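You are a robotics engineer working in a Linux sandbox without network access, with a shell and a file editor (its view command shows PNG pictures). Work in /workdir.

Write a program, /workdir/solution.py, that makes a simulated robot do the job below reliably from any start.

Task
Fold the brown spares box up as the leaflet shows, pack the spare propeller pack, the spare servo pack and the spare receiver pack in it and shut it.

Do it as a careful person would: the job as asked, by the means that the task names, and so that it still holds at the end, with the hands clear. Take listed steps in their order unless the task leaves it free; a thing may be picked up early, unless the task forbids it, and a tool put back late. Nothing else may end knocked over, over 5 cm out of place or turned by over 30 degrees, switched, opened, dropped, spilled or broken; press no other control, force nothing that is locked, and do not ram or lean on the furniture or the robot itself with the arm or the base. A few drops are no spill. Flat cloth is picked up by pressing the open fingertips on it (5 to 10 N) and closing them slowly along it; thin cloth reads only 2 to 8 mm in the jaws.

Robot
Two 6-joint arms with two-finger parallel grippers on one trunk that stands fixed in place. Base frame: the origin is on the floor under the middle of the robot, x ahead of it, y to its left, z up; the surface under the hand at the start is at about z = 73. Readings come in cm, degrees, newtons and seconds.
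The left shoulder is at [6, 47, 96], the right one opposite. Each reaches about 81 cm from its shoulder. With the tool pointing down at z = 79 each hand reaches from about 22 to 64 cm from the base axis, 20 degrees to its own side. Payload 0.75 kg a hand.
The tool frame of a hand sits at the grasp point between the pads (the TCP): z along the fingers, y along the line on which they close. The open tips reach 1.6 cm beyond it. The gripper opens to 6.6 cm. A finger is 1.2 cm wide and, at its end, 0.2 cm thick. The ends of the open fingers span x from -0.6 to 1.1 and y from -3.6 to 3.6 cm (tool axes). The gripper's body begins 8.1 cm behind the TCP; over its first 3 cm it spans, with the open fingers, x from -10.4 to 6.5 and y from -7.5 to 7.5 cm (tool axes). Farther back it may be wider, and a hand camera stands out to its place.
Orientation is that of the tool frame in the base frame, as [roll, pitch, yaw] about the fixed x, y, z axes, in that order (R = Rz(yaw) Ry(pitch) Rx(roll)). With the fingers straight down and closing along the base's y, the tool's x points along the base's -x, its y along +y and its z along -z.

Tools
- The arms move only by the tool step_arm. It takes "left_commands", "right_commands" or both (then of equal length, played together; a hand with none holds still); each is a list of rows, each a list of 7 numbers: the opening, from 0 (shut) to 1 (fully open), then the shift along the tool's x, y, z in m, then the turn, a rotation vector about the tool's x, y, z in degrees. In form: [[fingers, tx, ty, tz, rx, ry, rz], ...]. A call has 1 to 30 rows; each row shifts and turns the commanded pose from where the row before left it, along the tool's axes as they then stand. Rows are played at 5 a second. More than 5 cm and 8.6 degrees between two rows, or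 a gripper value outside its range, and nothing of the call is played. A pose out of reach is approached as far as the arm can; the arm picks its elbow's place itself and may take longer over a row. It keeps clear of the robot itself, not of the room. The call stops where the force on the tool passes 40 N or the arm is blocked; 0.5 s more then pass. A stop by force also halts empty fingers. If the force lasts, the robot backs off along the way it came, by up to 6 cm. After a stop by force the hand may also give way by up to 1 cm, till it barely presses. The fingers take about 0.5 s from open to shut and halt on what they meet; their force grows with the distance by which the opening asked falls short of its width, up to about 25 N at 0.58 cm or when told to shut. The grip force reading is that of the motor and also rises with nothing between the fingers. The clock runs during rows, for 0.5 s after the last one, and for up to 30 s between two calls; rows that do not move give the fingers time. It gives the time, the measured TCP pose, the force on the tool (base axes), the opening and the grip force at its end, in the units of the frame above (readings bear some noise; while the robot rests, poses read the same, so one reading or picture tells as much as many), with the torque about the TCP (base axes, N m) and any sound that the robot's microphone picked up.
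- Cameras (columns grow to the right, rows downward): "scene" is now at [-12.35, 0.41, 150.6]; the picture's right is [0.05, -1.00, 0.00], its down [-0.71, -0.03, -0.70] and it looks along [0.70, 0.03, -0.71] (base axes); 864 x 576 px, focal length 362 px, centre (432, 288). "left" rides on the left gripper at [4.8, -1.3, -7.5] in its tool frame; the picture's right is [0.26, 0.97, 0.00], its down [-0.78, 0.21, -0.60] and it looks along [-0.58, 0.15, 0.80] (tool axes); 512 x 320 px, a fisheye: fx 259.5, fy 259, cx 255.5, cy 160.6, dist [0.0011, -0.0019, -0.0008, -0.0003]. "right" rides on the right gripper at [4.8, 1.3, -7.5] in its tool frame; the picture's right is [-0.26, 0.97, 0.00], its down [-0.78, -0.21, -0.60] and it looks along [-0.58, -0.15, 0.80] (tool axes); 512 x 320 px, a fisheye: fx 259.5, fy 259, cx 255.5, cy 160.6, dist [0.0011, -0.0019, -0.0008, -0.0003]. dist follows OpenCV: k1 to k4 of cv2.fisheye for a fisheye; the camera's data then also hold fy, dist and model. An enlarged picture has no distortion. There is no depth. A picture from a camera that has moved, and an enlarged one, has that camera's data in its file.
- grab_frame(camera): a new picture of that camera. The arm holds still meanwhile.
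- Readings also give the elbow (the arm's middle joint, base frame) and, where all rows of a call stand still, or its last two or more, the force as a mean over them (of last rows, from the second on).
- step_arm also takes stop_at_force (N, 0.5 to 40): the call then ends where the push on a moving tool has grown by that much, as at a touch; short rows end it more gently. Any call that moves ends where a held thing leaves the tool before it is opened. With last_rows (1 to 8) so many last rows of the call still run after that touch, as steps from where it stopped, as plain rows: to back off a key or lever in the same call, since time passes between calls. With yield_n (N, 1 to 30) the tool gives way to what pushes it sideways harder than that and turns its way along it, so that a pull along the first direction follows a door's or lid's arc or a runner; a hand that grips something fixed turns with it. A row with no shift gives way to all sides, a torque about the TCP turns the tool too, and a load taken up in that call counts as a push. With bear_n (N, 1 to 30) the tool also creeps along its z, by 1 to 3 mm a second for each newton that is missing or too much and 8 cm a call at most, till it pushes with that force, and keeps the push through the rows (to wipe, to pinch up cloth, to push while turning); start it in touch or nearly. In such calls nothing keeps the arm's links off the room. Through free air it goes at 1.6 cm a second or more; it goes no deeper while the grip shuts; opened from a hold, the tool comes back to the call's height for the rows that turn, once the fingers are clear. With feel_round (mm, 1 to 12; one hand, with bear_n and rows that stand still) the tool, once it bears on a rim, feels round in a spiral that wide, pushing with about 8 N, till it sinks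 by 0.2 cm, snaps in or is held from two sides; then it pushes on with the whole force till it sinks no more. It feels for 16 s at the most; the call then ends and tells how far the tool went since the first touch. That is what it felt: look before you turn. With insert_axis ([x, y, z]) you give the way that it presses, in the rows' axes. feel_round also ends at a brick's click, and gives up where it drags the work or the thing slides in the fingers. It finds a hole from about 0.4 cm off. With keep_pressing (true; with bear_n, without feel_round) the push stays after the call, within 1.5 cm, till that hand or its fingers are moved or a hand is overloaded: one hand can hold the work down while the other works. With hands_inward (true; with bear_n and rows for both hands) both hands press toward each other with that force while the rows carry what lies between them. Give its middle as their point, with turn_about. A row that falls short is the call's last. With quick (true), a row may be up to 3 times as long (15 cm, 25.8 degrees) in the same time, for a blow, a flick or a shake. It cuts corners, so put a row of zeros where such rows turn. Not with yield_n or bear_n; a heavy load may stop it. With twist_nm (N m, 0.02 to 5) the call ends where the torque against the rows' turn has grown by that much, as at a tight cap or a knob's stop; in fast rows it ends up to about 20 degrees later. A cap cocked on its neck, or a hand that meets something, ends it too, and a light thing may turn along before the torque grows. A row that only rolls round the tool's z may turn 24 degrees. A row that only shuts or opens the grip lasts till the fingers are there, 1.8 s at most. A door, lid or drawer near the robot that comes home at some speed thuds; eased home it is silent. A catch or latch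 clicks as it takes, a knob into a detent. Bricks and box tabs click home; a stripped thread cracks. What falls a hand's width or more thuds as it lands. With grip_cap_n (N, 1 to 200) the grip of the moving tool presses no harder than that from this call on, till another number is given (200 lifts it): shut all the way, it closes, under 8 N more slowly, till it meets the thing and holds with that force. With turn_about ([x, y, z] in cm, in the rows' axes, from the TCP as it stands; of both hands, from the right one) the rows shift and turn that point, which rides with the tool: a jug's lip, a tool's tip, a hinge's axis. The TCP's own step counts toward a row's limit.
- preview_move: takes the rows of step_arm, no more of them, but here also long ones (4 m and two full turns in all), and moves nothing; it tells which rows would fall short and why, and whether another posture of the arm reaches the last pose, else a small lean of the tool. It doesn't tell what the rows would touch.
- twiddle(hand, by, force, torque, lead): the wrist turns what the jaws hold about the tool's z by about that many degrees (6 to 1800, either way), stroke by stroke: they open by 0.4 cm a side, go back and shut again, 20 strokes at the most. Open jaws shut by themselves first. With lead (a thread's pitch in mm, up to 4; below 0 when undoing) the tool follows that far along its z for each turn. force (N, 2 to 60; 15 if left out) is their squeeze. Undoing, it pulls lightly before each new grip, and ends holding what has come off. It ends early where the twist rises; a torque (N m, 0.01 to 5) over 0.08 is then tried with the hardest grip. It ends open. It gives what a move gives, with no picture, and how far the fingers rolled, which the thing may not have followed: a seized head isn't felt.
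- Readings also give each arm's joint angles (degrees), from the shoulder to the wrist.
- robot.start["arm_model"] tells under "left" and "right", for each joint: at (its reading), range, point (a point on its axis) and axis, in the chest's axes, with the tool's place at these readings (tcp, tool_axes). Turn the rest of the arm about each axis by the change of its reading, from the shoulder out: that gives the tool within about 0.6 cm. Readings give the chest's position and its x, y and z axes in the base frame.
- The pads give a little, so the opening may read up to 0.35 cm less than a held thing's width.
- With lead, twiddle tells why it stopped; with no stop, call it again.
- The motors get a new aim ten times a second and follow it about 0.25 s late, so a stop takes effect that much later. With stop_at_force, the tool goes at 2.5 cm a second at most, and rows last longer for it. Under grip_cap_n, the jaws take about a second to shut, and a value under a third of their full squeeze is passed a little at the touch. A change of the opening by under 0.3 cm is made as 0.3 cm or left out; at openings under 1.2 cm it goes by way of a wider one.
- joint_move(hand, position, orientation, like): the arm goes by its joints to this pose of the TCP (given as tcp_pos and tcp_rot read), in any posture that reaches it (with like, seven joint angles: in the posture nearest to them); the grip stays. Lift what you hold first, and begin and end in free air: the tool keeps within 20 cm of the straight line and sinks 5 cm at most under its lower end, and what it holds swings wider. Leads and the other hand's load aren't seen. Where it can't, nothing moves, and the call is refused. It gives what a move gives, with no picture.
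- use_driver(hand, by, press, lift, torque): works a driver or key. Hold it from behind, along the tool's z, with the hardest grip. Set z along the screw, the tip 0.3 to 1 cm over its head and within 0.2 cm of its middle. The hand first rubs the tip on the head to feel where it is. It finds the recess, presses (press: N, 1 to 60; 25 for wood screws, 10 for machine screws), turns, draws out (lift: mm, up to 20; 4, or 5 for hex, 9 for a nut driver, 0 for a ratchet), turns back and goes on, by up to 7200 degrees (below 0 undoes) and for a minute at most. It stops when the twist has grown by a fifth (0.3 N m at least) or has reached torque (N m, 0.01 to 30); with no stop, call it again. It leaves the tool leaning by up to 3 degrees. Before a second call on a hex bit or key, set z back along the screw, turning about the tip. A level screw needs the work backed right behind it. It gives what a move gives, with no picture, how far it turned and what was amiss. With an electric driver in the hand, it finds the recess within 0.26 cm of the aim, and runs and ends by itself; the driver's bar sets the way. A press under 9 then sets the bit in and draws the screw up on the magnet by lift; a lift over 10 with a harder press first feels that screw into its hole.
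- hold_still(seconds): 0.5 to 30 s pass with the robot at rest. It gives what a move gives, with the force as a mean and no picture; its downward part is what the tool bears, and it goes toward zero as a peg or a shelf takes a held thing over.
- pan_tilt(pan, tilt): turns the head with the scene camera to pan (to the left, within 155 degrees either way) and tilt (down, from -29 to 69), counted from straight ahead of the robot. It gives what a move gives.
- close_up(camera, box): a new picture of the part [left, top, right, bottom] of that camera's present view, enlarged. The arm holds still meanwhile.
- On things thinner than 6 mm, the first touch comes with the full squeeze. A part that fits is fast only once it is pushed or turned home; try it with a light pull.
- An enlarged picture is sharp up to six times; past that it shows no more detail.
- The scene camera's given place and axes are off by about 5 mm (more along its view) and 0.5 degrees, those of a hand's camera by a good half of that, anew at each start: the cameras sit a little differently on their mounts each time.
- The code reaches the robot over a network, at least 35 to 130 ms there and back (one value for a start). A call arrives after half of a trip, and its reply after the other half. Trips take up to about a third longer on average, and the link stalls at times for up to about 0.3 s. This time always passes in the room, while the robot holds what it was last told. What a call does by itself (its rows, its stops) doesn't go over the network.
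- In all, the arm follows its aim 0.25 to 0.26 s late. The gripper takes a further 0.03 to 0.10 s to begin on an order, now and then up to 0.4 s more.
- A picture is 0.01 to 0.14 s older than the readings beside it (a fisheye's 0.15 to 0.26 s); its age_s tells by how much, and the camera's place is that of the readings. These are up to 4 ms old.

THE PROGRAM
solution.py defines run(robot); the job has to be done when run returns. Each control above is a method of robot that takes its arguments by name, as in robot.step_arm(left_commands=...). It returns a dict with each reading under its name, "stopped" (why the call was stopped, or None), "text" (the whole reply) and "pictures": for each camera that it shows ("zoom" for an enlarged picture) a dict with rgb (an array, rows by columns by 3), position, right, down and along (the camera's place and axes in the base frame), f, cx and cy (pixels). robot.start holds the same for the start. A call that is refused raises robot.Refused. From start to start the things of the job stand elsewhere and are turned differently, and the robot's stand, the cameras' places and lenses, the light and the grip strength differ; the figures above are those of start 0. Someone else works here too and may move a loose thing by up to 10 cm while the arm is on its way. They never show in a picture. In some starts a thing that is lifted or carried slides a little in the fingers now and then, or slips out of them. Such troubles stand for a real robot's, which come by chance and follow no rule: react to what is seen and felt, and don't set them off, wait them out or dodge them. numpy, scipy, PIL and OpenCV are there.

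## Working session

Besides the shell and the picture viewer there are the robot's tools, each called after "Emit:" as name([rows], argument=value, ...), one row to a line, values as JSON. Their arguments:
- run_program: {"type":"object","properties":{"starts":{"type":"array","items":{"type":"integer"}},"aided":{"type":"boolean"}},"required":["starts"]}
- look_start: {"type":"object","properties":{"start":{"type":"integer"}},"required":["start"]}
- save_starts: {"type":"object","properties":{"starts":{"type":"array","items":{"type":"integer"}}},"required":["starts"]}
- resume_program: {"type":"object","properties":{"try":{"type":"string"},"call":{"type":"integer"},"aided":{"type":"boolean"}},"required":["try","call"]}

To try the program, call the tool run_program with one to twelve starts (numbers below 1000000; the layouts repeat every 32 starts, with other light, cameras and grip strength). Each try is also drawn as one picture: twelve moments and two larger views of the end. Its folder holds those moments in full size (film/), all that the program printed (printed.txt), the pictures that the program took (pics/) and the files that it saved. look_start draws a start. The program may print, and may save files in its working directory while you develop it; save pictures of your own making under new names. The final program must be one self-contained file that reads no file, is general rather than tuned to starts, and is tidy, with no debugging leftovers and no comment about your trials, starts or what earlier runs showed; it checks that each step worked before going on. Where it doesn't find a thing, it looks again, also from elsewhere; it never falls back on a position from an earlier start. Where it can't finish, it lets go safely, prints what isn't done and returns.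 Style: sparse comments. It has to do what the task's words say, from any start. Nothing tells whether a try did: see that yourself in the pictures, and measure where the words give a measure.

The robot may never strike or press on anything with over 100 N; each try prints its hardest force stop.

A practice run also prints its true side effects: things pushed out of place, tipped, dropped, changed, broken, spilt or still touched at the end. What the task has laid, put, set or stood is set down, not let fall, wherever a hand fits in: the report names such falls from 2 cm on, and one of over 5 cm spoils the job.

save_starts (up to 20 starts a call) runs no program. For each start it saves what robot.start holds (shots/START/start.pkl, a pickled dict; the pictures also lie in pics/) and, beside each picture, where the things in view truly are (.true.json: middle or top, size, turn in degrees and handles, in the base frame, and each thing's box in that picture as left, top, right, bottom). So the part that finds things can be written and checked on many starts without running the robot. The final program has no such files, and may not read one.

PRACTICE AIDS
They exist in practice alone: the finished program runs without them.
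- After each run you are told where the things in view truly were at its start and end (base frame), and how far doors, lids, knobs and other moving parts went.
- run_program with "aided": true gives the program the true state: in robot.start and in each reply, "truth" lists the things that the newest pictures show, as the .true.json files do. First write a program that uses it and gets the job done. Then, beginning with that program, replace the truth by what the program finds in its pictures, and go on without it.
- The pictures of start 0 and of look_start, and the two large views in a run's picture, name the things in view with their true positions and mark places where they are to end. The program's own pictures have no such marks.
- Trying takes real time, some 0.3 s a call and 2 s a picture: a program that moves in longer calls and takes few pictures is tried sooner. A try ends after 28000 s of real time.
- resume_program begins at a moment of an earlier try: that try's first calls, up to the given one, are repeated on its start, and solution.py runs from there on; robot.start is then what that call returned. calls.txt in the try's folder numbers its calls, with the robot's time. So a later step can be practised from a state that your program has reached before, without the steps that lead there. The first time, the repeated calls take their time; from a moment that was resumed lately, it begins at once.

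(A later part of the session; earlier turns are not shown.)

```bash
cd /workdir && ls bak | tail -20 && diff -r src bak/src_123 && echo same && wc -l src/*.py bak/sol_123.py && cat src/e_job.py
```

```text
dev_truth1
sol_089.py
sol_092.py
sol_099.py
sol_115.py
sol_123.py
src_099
src_115
src_123
same
    77 src/a_kin.py
   185 src/b_motion.py
    84 src/c_blank.py
   326 src/d_see.py
   169 src/e_job.py
   352 src/f_fold.py
   188 src/g_back.py
   371 src/h_pack.py
    48 src/y_run.py
    13 src/z_main.py
  1779 bak/sol_123.py
  3592 total


LOOKS = ((0, 90, -110), (28, 50, -55), (50, 95, 0), (22, 115, 55), (42, 90, 120), (5, 90, 10), (45, 78, 60), (35, 100, -70), (15, 10, 120))
REACH = 55.5
BODY = np.vstack([block(np.linspace(-4, 2, 3), np.linspace(-7.5, 7.5, 7), (-7.3, -11)), block(np.linspace(-11, 6.5, 8), (-2.5, 2.5), (-7, -14)),
                  block((-2, 2), (-5.5, 5.5), (-2, -5))]) - TIP


def within_reach(h, tip, R, reach=REACH):
    """The same fingertip place, with the tool leaning toward the shoulder as far as that takes."""
    axis = np.cross(tip - h.chain.s, UP)
    for lean in range(0, 60, 2):
        S = spin(axis, lean) @ R
        if np.linalg.norm(tip - S[:, 2] * (HAND + TIP[2]) - h.chain.s) < reach:
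            break
    return dict(tip=tip, R=S)


def apart(pose, other):
    return np.linalg.norm(pose[:2] - other[:2]) + 20 * abs(wrap(np.radians(pose[2] - other[2])))


class Job:
    def __init__(self, robot):
        self.rig, self.box, self.table = Rig(robot, robot.start), Box(), None
        self.packs = [Pack(*facts, self.box) for facts in (('propeller', (13.5, 4, 1.8), GREEN), ('servo', (6, 4.5, 2), RED), ('receiver', (7, 4.5, 2), BLUE))]
        self.scene = self.holding = self.laden = self.long_end = None
        self.pans = itertools.cycle((0, 10, -10))

    def fly(self, h, tip, R, finger=0, **_):
        """Goes by the joints; a swing far out to the side is drawn in, clear of the furniture beside the table."""
        if h.tip[0] > 40 and max(h.tip[1] * h.side, tip[1] * h.side) > 27:
            self.rig.jump(h, **within_reach(h, np.array([33, h.tip[1], TABLE + 24]), h.R))
        self.rig.jump(h, tip - R[:, 1] * finger * JAW, R)

    def rest(self, *hands):
        for h in hands or self.rig.hands:
            tip = np.array([23, 40. * h.side, 102])
            if np.linalg.norm(h.tip - tip) > 1:
                self.fly(h, tip, tool(-UP, [0, 1, 0]))

    def inboard(self, tip, R):
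        """The fingertip place, shifted till the hand is over the table: furniture stands close beside its far part."""
        X, table = tip + BODY @ R.T, self.table
        y = X[X[:, 0] > table.near + 22.5, 1]
        return tip + [0, max(0, table.right + .5 - y.min(initial=0)) - max(0, y.max(initial=0) - table.left + .5), 0]

    def travel(self, h, tip, R):
        """Comes down to a hovering pose from above everything."""
        tip = self.inboard(tip, R)
        self.fly(h, **within_reach(h, np.array([min(tip[0], 32), tip[1], TABLE + 24]), R))
        self.rig.go(h, [dict(within_reach(h, place, R), speed=16) for place in (tip * [1, 1, 0] + (TABLE + 22) * UP, tip)])

    def feel(self, h, waypoint, **options):
        """A move that may end at a touch."""
        try:
            self.rig.go(h, [waypoint], **options)
        except Stuck:
            self.rig.sync()

    def withdraw(self):
        """Sets down what is carried, lets go, and backs both hands off."""
        rig = self.rig
        rig.sync()
        if self.laden:
            self.feel(self.laden, dict(tip=np.r_[self.laden.tip[:2], TABLE + .6]), stop_at_force=8)
        self.holding = self.laden = None
        rig.move(*[[dict(grip=min(1, h.gap / OPEN + .3)), dict(rows=4)] for h in rig.hands])
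        for h in rig.hands:
            for way in (-5 * h.R[:, 2], 7 * UP):
                if h.tip[2] < TABLE + 24:
                    self.feel(h, dict(within_reach(h, h.tip + way, h.R), speed=6))
        self.rest()

    def zoom(self, X):
        picture = self.scene
        v = (X @ self.rig.flip - picture['position']) @ np.c_[picture['right'], picture['down'], picture['along']]
        uv = v[:, :2] / v[:, 2:] * picture['f'] + [picture['cx'], picture['cy']]
        half = max(50, (np.ptp(uv, axis=0) / [3, 2]).max() + 8) * np.array([1.5, 1])
        middle = np.clip((uv.min(0) + uv.max(0)) / 2, half, picture['rgb'].shape[1::-1] - half)
        frame = np.clip(np.r_[middle - half, middle + half], 0, picture['rgb'].shape[1::-1] * 2).astype(int).tolist()
        return View(self.rig, self.rig.call('close_up', camera='scene', box=frame)['pictures']['zoom'])

    def overview(self):
        return self.zoom(block((22, 72), (-54, 54), [TABLE]))

    def view_from(self, h):
        return View(self.rig, self.rig.call('grab_frame', camera=h.name)['pictures'][h.name], h)

    def look(self, *hands, scans=()):
        """Updates the box's pose and creases; each scan lists the angles that some creases may have."""
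        box = self.box
        pose, angles = box.pose, dict(box.angles)
        for attempt in range(3):
            if attempt == 2:
                self.withdraw()
            if attempt:
                box.sweep(self.overview(), scans[0][::len(scans[0]) // 9 + 1] if scans else [{}], 42)
            X = np.vstack([X for option in [{}] + [scan[k] for scan in scans for k in (0, len(scan) // 2, -1)]
                           for X in corners(shape_of(box.pose, {**box.angles, **option}))])
            views = [self.zoom(X)] + [self.view_from(h) for h in hands if attempt < 2]
            box.fit(views, (2, 1, .5), False)
            for enough in (.68, .5):
                for scan in scans:
                    box.scan(views, scan)
                if box.fit(views) > enough:
                    if attempt == 2:
                        raise Stuck('the box was lost from sight')
                    return
            box.pose, box.angles = pose, dict(angles)
        raise Stuck('the box is not to be seen')

    def approach(self, *stations, scans=()):
        """Sends hands to their stations, and looks from there."""
        pose = self.box.pose
        for h, station in stations:
            self.fly(h, **station)
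        self.look(*(h for h, _ in stations), scans=scans)
        if apart(pose, self.box.pose) > 2.5:
            raise Stuck('the box has moved')
        return self.box.frame()

    def survey(self):
        """Finds the blank. One that lies the other way round is worked as in a mirror."""
        rig = self.rig = Rig(self.rig.robot, self.rig.last)
        box = self.box
        rig.call('pan_tilt', pan=next(self.pans), tilt=55)
        self.rest()
        self.scene = rig.call('grab_frame', camera='scene')['pictures']['scene']
        box.sweep(self.overview())
        if np.cos(np.radians(box.pose[2])) > 0:
            self.rig = Rig(rig.robot, rig.last, mirrored=True)
            box.pose = box.pose * [1, -1, -1] + [0, 0, 180]
        box.pose[2] %= 360
        view = self.zoom(np.vstack(corners(box.shape())))
        for reach in (2, 1, .5):
            adjust(self.rig, box, [Edges(box.shape(), view, reach)])

    def map_table(self):
        self.table = Table(self.overview(), np.array([self.box.pose] + [pack.pose for pack in self.packs]))
        for pack in self.packs:
            pack.limits = self.table.right - 2, self.table.left + 2

    def calibrate(self):
        """Looks at the flat blank from many sides, to learn where the hands and the cameras truly are."""
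        rig, box = self.rig, self.box
        self.look()
        found = list(box.found)
        for h in rig.hands:
            rig.go(h, [dict(grip=1)])
            aim = box.frame()[0](0, 4 - 10 * h.side)
            aim[:2] = np.clip(aim[:2], (37, -14), (40, 14)) * [1, 0] + [0, h.side * np.clip(aim[1] * h.side, 5, 16)]
            for lean, heading, roll in LOOKS:
                R = tool(tan(lean) * rz(-np.radians(heading) * h.side)[:, 0] - UP, [0, 1, 0])
                R = R @ rz(np.radians(roll) * h.side - h.joints(aim - 16 * R[:, 2], R)[5])
                rig.jump(h, **within_reach(h, aim + R @ [3, 0, -16], R))
                rig.call('hold_still', seconds=.5)
                edges = register(box.shape(), self.view_from(h))
                if edges:
                    found.append(edges)
                    if sum(e.view.hand is h for e in found) in (1, 3):
                        adjust(rig, box, found)
            self.rest(h)
        error = adjust(rig, box, found)
        rig.sync()
        pose = box.pose
        self.look()
        if error > .06 or apart(pose, box.pose) > .4 or any(sum(e.view.hand is h for e in found) < 5 for h in rig.hands):
            raise Stuck('the pictures do not agree')
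```

```bash
cd /workdir && cat src/h_pack.py src/y_run.py src/z_main.py
```

```text
SEATS = {1: {'servo': (3.3, -3, 90), 'receiver': (-3.3, -3, 90), 'propeller': (-.4, 4.6, 0)},
         -1: {'servo': (-3.3, 3.8, 90), 'receiver': (3.3, 3.8, 90), 'propeller': (-.4, -3.6, 0)}}
WITHIN_WINGS = 7.6, 7.9
LID_SCANS = [[dict(back=back, lid=whole - back) for whole in np.arange(15, 114, 1.5) for back in np.interp(whole, (0, 33, 92), (0, 33, 50)) + np.array([-5, 0, 5])] +
             [dict(back=88., lid=lid) for lid in np.arange(70, 96, 1.5)], span('flap', 0, 54) + span('flap', 72, 90)]


def distance_to(mask):
    return cv2.distanceTransform((mask == 0).astype(np.uint8), cv2.DIST_L2, 5) * CELL


def footprint(things, margin):
    mask = np.zeros(GRID.shape[:2], np.uint8)
    for X in things:
        fill(mask, cv2.convexHull(X[:, :2].astype(np.float32))[:, 0], GRID[0, 0])
    return distance_to(mask) <= margin


def cells(X):
    k = np.clip(np.round((X[..., :2] - GRID[0, 0]) / CELL).astype(int), 0, np.array(GRID.shape[:2]) - 1)
    return k[..., 0], k[..., 1]


def hand_for(job, pack):
    return min(job.rig.hands, key=lambda h: np.linalg.norm(pack.pose[:2] - h.chain.s[:2]))


def find_pack(job, pack):
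    """Looks with the head, then with the arms out of the way, then with each hand over its half of the table."""
    rig = job.rig
    if pack.find(job.overview()):
        return
    job.rest()
    if pack.find(job.overview()) or lay_over(job, pack):
        return
    for h in rig.hands:
        for x, y in ((27, 9), (36, 20), (33, 36)):
            rig.jump(h, **within_reach(h, np.array([x, y * h.side, TABLE + 26]), tool(-UP, [0, 1, 0])))
            if pack.find(job.view_from(h)) or pack.find(job.overview()):
                return
        job.rest(h)
    raise Stuck(f'the {pack.name} pack is not to be seen')


def room(job, tip, R):
    """How far the open hand stays from the card, the leaflet and the robot, and within the table."""
    X = tip + BODY @ R.T
    rim = points(job.box.shape(), RIM_PANEL, RIM[:, 0])
    foot = GRID[job.table.leaflet]
    leaflet = np.linalg.norm((X[:, :2] - (X[:, 2:] - TABLE) * [.2, 0])[:, None] - foot[::7], axis=2).min(initial=9)
    return min(np.linalg.norm(X[:, None] - rim[::3], axis=2).min(), leaflet, X[:, 0].min() - 14.3, 3 - np.linalg.norm(job.inboard(tip, R) - tip) / 2)


def grasps(h, tip, yaw):
    """The two upright tool turns that close across a pack lying at this yaw, if the wrist allows them."""
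    turns = [within_reach(h, tip, tool(-UP, s * rz(np.radians(yaw))[:, 1]), REACH + 1.5)['R'] for s in (1, -1)]
    return sorted((R for R in turns if abs(h.joints(tip, R)[5]) < 2.95), key=lambda R: abs(h.joints(tip, R)[5]))


def way_up(job, h, spot, R, height=9):
    """Waypoints from just over a pack up to that height, stepping in from the table's edge first."""
    return [dict(within_reach(h, tip, R), speed=7) for tip in (spot + 2.9 * UP, job.inboard(spot + 2.9 * UP, R), job.inboard(spot + height * UP, R))]


def way_in(job, h, pack):
    """The clearest straight way that brings the pack within the hand's reach."""
    c, shoulder = pack.axes()[0], h.chain.s * [1, 1, 0] + TABLE * UP
    taken = footprint([*corners(job.box.shape()), *(other.corners() for other in job.packs if other is not pack)], 0)
    clear = np.minimum(distance_to(taken | job.table.leaflet | ~job.table.top), pack.size[0] / 2 + 4)
    ways = [shoulder + 52 * rz(turn) @ unit(c - shoulder) - c for turn in np.linspace(-.3, .3, 13)]
    return max(ways, key=lambda way: clear[cells(c + np.outer(np.linspace(.4, 1, 8), way))].min() - np.linalg.norm(way) / 10)


def stretched(h, tip):
    """The most upright pose in which the shoulder can still bear down on that place."""
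    upright = tool(-UP, np.cross(h.chain.s - tip, UP))
    poses = [within_reach(h, tip, upright, reach) for reach in np.arange(REACH + 3.5, REACH, -.5)]
    return next((pose for pose in poses if h.joints(**pose)[1] < LIMITS[1, 1] - .035), poses[-1])


def slide(job, h, pack, way):
    """Drags the pack that far under a fingertip, which only holds while the tool leans little."""
    c = pack.axes()[0]
    far = np.linalg.norm((h.chain.s - c)[:2])
    contact = unit(way) * np.interp(far, (70, 72), (0, 1.5)) + (pack.size[2] + CARD * in_tray(job, pack)) * UP
    R = stretched(h, c + contact)['R']
    job.travel(h, c + 2 * UP + R @ [pack.size[0] / 3, 0, -10], R)
    if not pack.find(job.view_from(h)) or np.linalg.norm(pack.axes()[0] - c) < 2:
        top = pack.axes()[0] + contact
        job.rig.go(h, [dict(grip=0), stretched(h, top + 4 * UP), dict(stretched(h, top), speed=3), dict(force=-np.interp(far, (50, 60), (5, 10)) * UP), dict(rows=1),
                       dict(within_reach(h, top + way, tool(-UP, R[:, 1])), speed=4), dict(force=NONE), dict(tip=top + way + 12 * UP)])


def lay_over(job, pack):
    """Tips over a pack that has come to stand on its side or end, and tells whether it now lies."""
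    for order in ([0, 2, 1], [1, 2, 0]):
        standing = Pack(pack.name, pack.size[order], pack.channel, job.box, pack.limits)
        if job.table and standing.find(job.overview()) and not in_tray(job, standing):
            c, axes = standing.axes()
            slide(job, hand_for(job, standing), standing, 5 * axes[:, 1] * np.sign((c[:2] - job.box.pose[:2]) @ axes[:2, 1]))
            job.rest()
            return pack.find(job.overview())
    return False


def pick(job, pack):
    """Takes the pack in the nearer hand, and returns that hand."""
    rig = job.rig
    find_pack(job, pack)
    for attempt in range(6):
        h, (c, _) = hand_for(job, pack), pack.axes()
        far = np.linalg.norm((h.chain.s - c)[:2]) > REACH + 1
        if far or (in_tray(job, pack) and attempt % 3 == 2):
            slide(job, h, pack, way_in(job, h, pack) if far and not in_tray(job, pack) else seat(job, pack)[0] - c - CARD * UP)
            find_pack(job, pack)
            continue
        R = max(grasps(h, c + UP, pack.pose[2]), key=lambda R: room(job, c + UP, R))
        job.travel(h, c + 11 * UP + R[:, 0] * pack.size[0] / 3, R)
        rig.go(h, [dict(grip=1, rows=2), dict(rows=1)])
        before = pack.pose
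        if not pack.find(job.view_from(h)):
            find_pack(job, pack)
        c, axes = pack.axes()
        if np.linalg.norm(before[:2] - c[:2]) > 2.5 or abs(axes[:, 1] @ R[:, 1]) < .9 or np.linalg.norm((h.tip - c)[:2]) > 11:
            continue
        R = tool(-UP, axes[:, 1] * np.sign(axes[:, 1] @ R[:, 1]))
        c, grip = (c + CARD * UP, loose(pack)) if in_tray(job, pack) else (c, 1)
        rig.go(h, [dict(grip=grip)] + way_up(job, h, c, R)[::-1])
        job.feel(h, dict(tip=c + .6 * UP, R=R, speed=1.5), stop_at_force=15)
        rig.go(h, [dict(grip=0, rows=3), dict(rows=2)])
        note(job, 'grip', pack.name, h.gap, h.felt, pack.offset_in(job.view_from(h)), true_offset(job, h, pack))
        if holds(h, pack) and abs(pack.offset_in(job.view_from(h))) < 1.5 + attempt / 2:
            job.laden = h
            return h
        rig.go(h, [dict(grip=grip), dict(rows=3)] + way_up(job, h, c, R))
        find_pack(job, pack)
    raise Stuck(f'the {pack.name} pack does not come into the jaws')


def loose(pack):
    return (pack.size[1] + 1.2) / OPEN


def holds(h, pack):
    return abs(h.gap - pack.size[1] + .1) < .5


def lift(job, h, height):
    job.rig.go(h, way_up(job, h, h.tip * [1, 1, 0] + TABLE * UP, h.R, height))


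def set_down(job, h, pack, spot, yaw):
    """Carries the lifted pack level to the spot, and opens once it bears on something."""
    rig, R0, height = job.rig, tool(-UP, h.R[:, 1]), h.tip[2] - TABLE
    R = min(grasps(h, spot + UP, yaw), key=lambda R: abs(h.joints(spot + UP, R)[5] - h.q[5]) / 20 - room(job, spot + 2 * UP, R))
    turn = h.joints(spot + UP, R)[5] - h.q[5] - (h.joints(spot + UP, R)[0] - h.q[0])
    path, start, end = [], h.tip, way_up(job, h, spot, R, height)[-1]['tip']
    for share in np.linspace(0, 1, 13)[1:]:
        S = R0 @ rz(turn * share)
        path.append(within_reach(h, job.inboard(start + (end - start) * share, S), S))
    rig.go(h, path)
    if holds(h, pack):
        spot = spot - R[:, 0] * pack.offset_in(job.view_from(h))
        note(job, 'over', pack.offset_in(job.view_from(h)), true_offset(job, h, pack))
        rig.go(h, way_up(job, h, spot, R, height)[::-1])
        job.feel(h, dict(tip=spot + .6 * UP, R=R, force=-2 * UP, speed=2), stop_at_force=15)
    note(job, 'set', h.gap, h.felt, h.at - h.tip)
    job.laden = None
    if not holds(h, pack):
        raise Stuck(f'the {pack.name} pack has slipped')
    rig.go(h, [dict(grip=loose(pack), rows=2), dict(rows=3), dict(force=NONE)] + way_up(job, h, spot, R, max(11, height)))


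def work_area(job, margin):
    """What the blank and the fingers will sweep."""
    near, start = side_place(job, 1), job.box.pose
    path = [a + (b - a) * share for a, b in ((start, near), (near, FAR_SIDE)) for share in np.linspace(0, 1, 9)] + [BACK_PLACE]
    area = footprint([X for pose in path for X in corners(shape_of(pose, {}))], margin)
    for pose, x, y in ((near, (13, 16), (-7, -2)), (FAR_SIDE, (-16, -13), (-7, -2)), (FAR_SIDE, (-2, 2), (-23, -19)), (BACK_PLACE, (-2, 2), (34, 38.5))):
        area |= footprint([block(x, y, [0]) @ rz(np.radians(pose[2])).T + [*pose[:2], 0]], margin)
    return area


def in_the_way(job, pack, margin=1.4):
    return (work_area(job, margin) & footprint([pack.corners()], 0)).any()


def parking_place(job, pack):
    """The nearest free place within reach, with wide margins if the table allows them."""
    h = hand_for(job, pack)
    spots = GRID[::2, ::2].reshape(-1, 2)
    spots = spots[(np.linalg.norm(spots - h.chain.s[:2], axis=1) < 55.5) & (spots[:, 0] > max(27, job.table.near + 2))]
    others = [other.corners() for other in job.packs if other is not pack]
    for margin in (1.8, 1, .4):
        taken = work_area(job, margin) | footprint(others, 1.5 + margin) | (distance_to(job.table.leaflet) < 4 + 2 * margin)
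        clear, options = distance_to(taken | (distance_to(job.table.top) > 1.8 - margin)), []
        for yaw in (pack.pose[2], 0, 45, 90, 135):
            rim = (block(np.linspace(-.5, .5, 9), (-.5, 0, .5), [0]) * pack.size) @ rz(np.radians(yaw)).T
            gap = clear[cells(spots[:, None] + rim[:, :2])].min(1)
            cost = np.linalg.norm(spots - pack.pose[:2], axis=1) - 12 * np.minimum(gap, 2) + 100 * (gap == 0)
            options.append((cost.min(), *spots[cost.argmin()], yaw))
        cost, *pose = min(options)
        if cost < 60:
            return np.array(pose)
    raise Stuck(f'there is no room for the {pack.name} pack')


def park(job, pack):
    x, y, yaw = parking_place(job, pack)
    h = pick(job, pack)
    lift(job, h, 4)
    set_down(job, h, pack, np.array([x, y, TABLE]), yaw)
    job.rest(h)
    find_pack(job, pack)


def make_room(job):
    for pack in job.packs:
        find_pack(job, pack)
    job.map_table()
    job.long_end = -hand_for(job, job.packs[0]).side
    for pack in job.packs:
        if in_the_way(job, pack):
            park(job, pack)


def in_tray(job, pack, half=9.3):
    P, ex, ey = job.box.frame()
    return bool((np.abs((pack.corners() - P(0, .2)) @ np.c_[ex, ey]) < half).all())


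def clear_away(job):
    """Parks any pack that has been put in the way since it was last seen."""
    for pack in job.packs:
        before = pack.pose[:2]
        if pack.find(job.overview()) and np.linalg.norm(pack.pose[:2] - before) > 2 and in_the_way(job, pack) and not in_tray(job, pack):
            park(job, pack)


def fetch_tray(job):
    if apart(job.box.pose, LID_PLACE) > 3:
        carry(job, LID_PLACE)
    release_tray(job)


def seat(job, pack):
    """The long pack lies at the end of the tray that is toward the hand that brings it."""
    x, y, yaw = SEATS[job.long_end][pack.name]
    return job.box.frame()[0](x, y, CARD), job.box.pose[2] + yaw


def seated(job, pack):
    find_pack(job, pack)
    spot, yaw = seat(job, pack)
    return np.linalg.norm(pack.pose[:2] - spot[:2]) < 1.3 and abs(sincos(pack.pose[2] - yaw)[0]) < .2 and in_tray(job, pack, WITHIN_WINGS)


def stow(job, pack):
    fetch_tray(job)
    job.rest()
    if seated(job, pack):
        return
    h = pick(job, pack)
    P, _, ey = job.box.frame()
    over_lid = (h.tip - P(0, 0)) @ ey > 9
    lift(job, h, np.vstack(corners(job.box.shape()))[:, 2].max() - TABLE + 3 if over_lid else 7.2)
    job.look()
    set_down(job, h, pack, *seat(job, pack))
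    job.rest(h)
    job.look()
    if not seated(job, pack):
        raise Stuck(f'the {pack.name} pack does not lie in its place')


def opening(box):
    """The lid's slope, 0 when it is shut."""
    return np.degrees(np.arcsin((corners(box.shape())[NAMES.index('flap')][0, 2] - TABLE - 4.85) / 17.3))


def from_back(box, y, z, lean, fy=0, fz=0, speed=6):
    P, _, ey = box.frame()
    return dict(tip=P(0, y, z), R=tool(-ey * tan(lean) - UP, -ey), grip=0, force=fy * ey + fz * UP, speed=speed)


def from_front(box, y, z, fy=0, fz=0, speed=3, lean=47, gap=3.6, finger=1):
    P, _, ey = box.frame()
    return dict(tip=P(0, y, z), R=tool(ey * tan(lean) - UP, -ey), grip=gap / OPEN, finger=finger, force=fy * ey + fz * UP, speed=speed)


def tip_lid(job):
    """Hand B tips the lid over till the wings are in, while A backs the tray."""
    rig, box = job.rig, job.box
    A, B = rig.hands
    front, back = functools.partial(from_front, box), functools.partial(from_back, box)

    def on_lid(slope, lean):
        sn, cs = sincos(slope)
        return back(9.05 - 5 * cs + .3 * sn, 4.85 + 5 * sn + .3 * cs, lean, -5 * sn, -6 * cs, 4)
    job.approach((A, front(-15, 11)), (B, back(38, 22, 78)))
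    rig.move([front(-11.6, 3.3, speed=8, gap=0), front(-10, 3.3, gap=0)], [back(38, 22, 78), back(37, 9.2, 78, speed=10), back(25, 9.2, 78, speed=8)])
    rig.move([dict(rows=6), front(-9.7, 3.3, 2, gap=0)], [back(17.7, 11.2, 78), back(12.7, 11.2, 76), back(9.3, 10.2, 72, -3), dict(rows=1)])
    rig.move([], [on_lid(slope, lean) for slope, lean in ((80, 65), (65, 52), (50, 40), (35, 25), (27, 18))] + [dict(rows=1)])
    rig.move([front(-12, 4, gap=0), front(-16, 8.5, speed=8), front(-15, 13.5, speed=8)])
    aim = 27
    box.angles.update(back=89, lid=69)
    for _ in range(4):
        job.look(A, scans=[span('lid', 45, 84)])
        note(job, 'opening', opening(box), B.felt)
        if abs(opening(box) - 21.5) < 2:
            return
        if opening(box) > 38:
            break
        aim += np.clip(.8 * (21.5 - opening(box)), -6, 6)
        rig.move([], [on_lid(aim, 18), dict(rows=1)])
    raise Stuck('the lid does not come down')


def tuck_flap(job):
    """Hand A takes the lid over by the flap, and steers that in behind the front wall while B backs the tray."""
    rig, box = job.rig, job.box
    A, B = rig.hands
    front, back = functools.partial(from_front, box), functools.partial(from_back, box)
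    P, _, ey = box.frame()
    spot = points(box.shape(), [NAMES.index('flap')], np.array([[0, 33.8, 0]]))[0] - P(0, 0)
    y, z = spot @ ey, spot[2]

    def keep_up(h):
        return h.force + np.clip(3 * (h.tip - h.at) @ ey, -2, 2) * ey
    rig.move([front(y - .5, z + 3, speed=6), front(y - .2, z + .4), front(y + .3, z - .1, 2, -1), dict(rows=1)])
    note(job, 'A on', (y, z), (A.at - A.tip) * 10, A.felt, peek=A)
    rig.move([], [dict(force=NONE), dict(tip=B.tip + 1.5 * UP), back(10.8, 7, 30), back(10.7, 4, 40), back(9.3, 3.8, 40, -3, speed=3), dict(rows=1)])
    for y, z, gap in ((-8.3, z - .1, 3.6), (-7.7, z - .2, 3.6), (-7.5, 9, 3.6), (-7.6, 8.2, 3.5), (-7.7, 7.3, 3.3), (-7.8, 6.3, 2.9), (-7.9, 5.45, 2.5)):
        rig.move([dict(front(y, z, gap=gap), force=keep_up(A)), dict(rows=1)], [dict(force=keep_up(B)), dict(rows=1)])
        note(job, 'tuck', ((A.finger(1) - P(0, 0)) @ ey, A.finger(1)[2] - TABLE, A.force @ ey, -A.felt @ ey, (B.at - P(0, 0)) @ ey, B.force @ ey), peek=True)
    rig.move([front(-6.2, 7.2, 0, -1, lean=lean, gap=gap, finger=-1) for lean, gap in ((38, 2.7), (27, 3.2), (15, 4.5))], [back(9.35, 3.8, 40, -1)])
    box.angles.update(back=88, lid=84, flap=88)
    job.look(A, scans=[LID_SCANS[0][-18:], LID_SCANS[1]])
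    if opening(box) > 12 or box.angles['flap'] < 60:
        raise Stuck('the flap is not inside')


def covered(job, slope):
    """Whether the lid is down to that slope, with no pack in sight under it."""
    view = job.overview()
    return opening(job.box) < slope and job.box.angles['back'] > 70 and not any(pack.find(view) and in_tray(job, pack) for pack in job.packs)


def shut_lid(job):
    rig, box = job.rig, job.box
    front, back = functools.partial(from_front, box, lean=15, gap=4.5, finger=-1), functools.partial(from_back, box)
    if covered(job, 20):
        job.approach((rig.A, front(-6.3, 15)), (rig.B, back(13, 11, 40)))
        rig.move([front(-6.3, 11, speed=6)], [back(10.7, 4, 40), back(9.4, 3.8, 40, -1, speed=3)])
    else:
        for pack in job.packs:
            find_pack(job, pack)
            if not in_tray(job, pack, WITHIN_WINGS):
                stow(job, pack)
        fetch_tray(job)
        tip_lid(job)
        tuck_flap(job)
    rig.move([front(-6.3, 5.1, 0, -3), dict(rows=2), front(-6.3, 5.1, 0, -6), dict(rows=3)])
    note(job, 'down', rig.A.felt, rig.A.finger(-1)[2] - TABLE, peek=True)
    rig.move([dict(force=NONE), front(-6.5, 8), front(-11, 15, speed=10)], [dict(force=NONE), back(12, 4, 40), back(16, 12, 40)])
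    box.angles.update(back=88, lid=92, flap=85)
    job.rest()
    job.look(scans=LID_SCANS)
    if not covered(job, 4):
        raise Stuck('the lid does not stay down')


TRIES = 5


def get_bearings(job):
    job.survey()
    job.calibrate()


def both(text, step, name, low, high):
    """A step for the right part and then for the left one."""
    def part(side, sign):
        return text.format(side), lambda job: step(job, sign * int(job.rig.flip[1, 1])), [span((name, s), low, high) for s in (1, -1)]
    return [part('right', 1), part('left', -1)]


def steps(job):
    """In the leaflet's order: what is done, how, and the angles that a failed try may leave."""
    return [('find the box', get_bearings, None),
            ('make room for folding', make_room, []),
            *both('fold up the {} side', fold_side, 'side', 0, 108),
            *both('fold in the {} front ear', fold_front_ear, 'front ear', -45, 130),
            ('fold up the front wall', fold_front_wall, [span('front', 0, 70), span('top', 0, 45)]),
            ('fold the top and the inner wall over, till the tabs click', fold_inner_wall, [ROLLED]),
            *both('fold in the {} back ear', fold_back_ear, 'back ear', -45, 130),
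            ('fold up the back wall', fold_back_wall, [span('back', 0, 60), span('lid', 0, 60)]),
            *both('fold in the {} wing', fold_wing, 'wing', -9, 120),
            ('fold the flap', fold_flap, [span('flap', -9, 90)]),
            *((f'pack the {pack.name} pack', lambda job, pack=pack: stow(job, pack), None) for pack in job.packs),
            ('shut the lid', shut_lid, LID_SCANS)]


def achieve(job, what, step, scans):
    """Tries a step till its checks pass, letting go and looking afresh in between."""
    for count in range(TRIES):
        try:
            if count:
                job.withdraw()
            if count and scans is not None:
                job.look(scans=scans)
            if count and scans:
                clear_away(job)
            step(job)
            return True
        except (Stuck, ValueError) as trouble:
            print(f'{what}: {trouble}')
    return False


def run(robot):
    job = Job(robot)
    left = steps(job)
    while left and achieve(job, *left[0]):
        left.pop(0)
    if left:
        with contextlib.suppress(Stuck):
            job.withdraw()
        print('Not done:', '; '.join(what for what, *_ in left))
    else:
        print('The box is folded, packed and shut.')
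```

```bash
cd /workdir && cp bak/sol_123.py solution.py && cat dev/ends.py && python3 dev/ends.py 125; ls -la /tmp/ends.png; cat dev/r2.py | tail -80; cat dev/go.sh
```

```text
exec(open('/workdir/dev/lib2.py').read())
import glob, os, sys
ends, packed = [], []
num = lambda p: int(os.path.basename(p).split('_')[0])
for d in sorted(glob.glob(f'/workdir/runs/{sys.argv[1]}_start*')):
    z = sorted(glob.glob(d + '/pics/*_zoom.png'), key=num)
    def lab(p):
        im = cv2.resize(np.array(Image.open(p).convert('RGB')), (300, 200), interpolation=cv2.INTER_AREA)
        cv2.putText(im, d[-3:] + ' ' + os.path.basename(p)[:3], (4, 16), 0, .5, (255, 255, 0), 1)
        return im
    k = max(k for k in map(num, glob.glob(d + '/pics/*_right.png')) if os.path.exists(f'{d}/pics/{k-1:03d}_left.png') or os.path.exists(f'{d}/pics/{k+1:03d}_left.png'))
    ends += [lab([p for p in z if num(p) < k][-1]), lab(z[-2])]
sheet(ends, 6, '/tmp/ends.png')
-rw-r--r-- 1 agent agent 1279209 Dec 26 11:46 /tmp/ends.png


def steps_from(job, first, last=99):
    for k, (what, step, creases) in list(enumerate(steps(job)))[first:last + 1]:
        if not achieve(job, what, step, creases):
            print('GAVE UP', what)
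            job.withdraw()
            job.zoom(np.vstack(corners(job.box.shape())))
            return
        keep(job, f'{k} {what}')



def as_packed(job, back=32, lid=2):
    box = job.box
    held = {'front': 90, 'top': 88, 'inner': 91, **{(name, s): 90 for name in ('side', 'front ear') for s in (1, -1)}}
    box.angles.update(held)
    box.locked = set(held)
    box.angles.update({(n, s): 90 for n in ('back ear', 'wing') for s in (1, -1)}, back=back, lid=lid, flap=52)
    box.pose = LID_PLACE.astype(float)
    job.holding = None
    job.rig.sync()
    job.look()
    return job


def probe(job):
    box, rig = job.box, job.rig
    held = {'front': 90, 'top': 88, 'inner': 91, **{(name, s): 90 for name in ('side', 'front ear') for s in (1, -1)}}
    box.angles.update(held)
    box.locked = set(held)
    box.angles.update({(n, s): 90 for n in ('back ear', 'wing') for s in (1, -1)}, back=89, lid=69, flap=52)
    box.pose = np.array([36.9, 3.6, 173])
    rig.sync()
    P, ex, ey = box.frame()
    for h in rig.hands:
        note(job, h.name, [(h.finger(1) - P(0, 0)) @ v for v in (ex, ey, UP)], h.gap, h.felt)
    job.look(rig.A, scans=[span('lid', 45, 84)])
    spot = points(box.shape(), [NAMES.index('flap')], np.array([[0, 33.8, 0]]))[0] - P(0, 0)
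    note(job, 'opening', opening(box), (spot @ ey, spot[2]), box.angles['flap'], peek=rig.A)


def probe2(job):
    box, rig = job.box, job.rig
    held = {'front': 90, 'top': 88, 'inner': 91, **{(name, s): 90 for name in ('side', 'front ear') for s in (1, -1)}}
    box.locked = set(held)
    rig.sync()
    for pose, back, lid, flap in (((37.1, 4, 173), 88, 84, 88), ((37.1, 4, 173), 86, 76, 20), ((36, 6, 176), 86, 76, 20), ((37.1, 1, 170), 86, 76, 20)):
        box.angles.update(held)
        box.angles.update({(n, s): 90 for n in ('back ear', 'wing') for s in (1, -1)}, back=back, lid=lid, flap=flap)
        box.pose = np.array(pose, float)
        try:
            job.look(scans=LID_SCANS)
        except Stuck as e:
            note(job, str(e))
#!/bin/bash
# go.sh 'python statement using robot' [state.pkl]
cd /workdir; (cat dev/r2.py; echo; echo "def run(robot):"; echo "    $1") > /tmp/rr.py; dev/mk2.sh /tmp/rr.py $2
```

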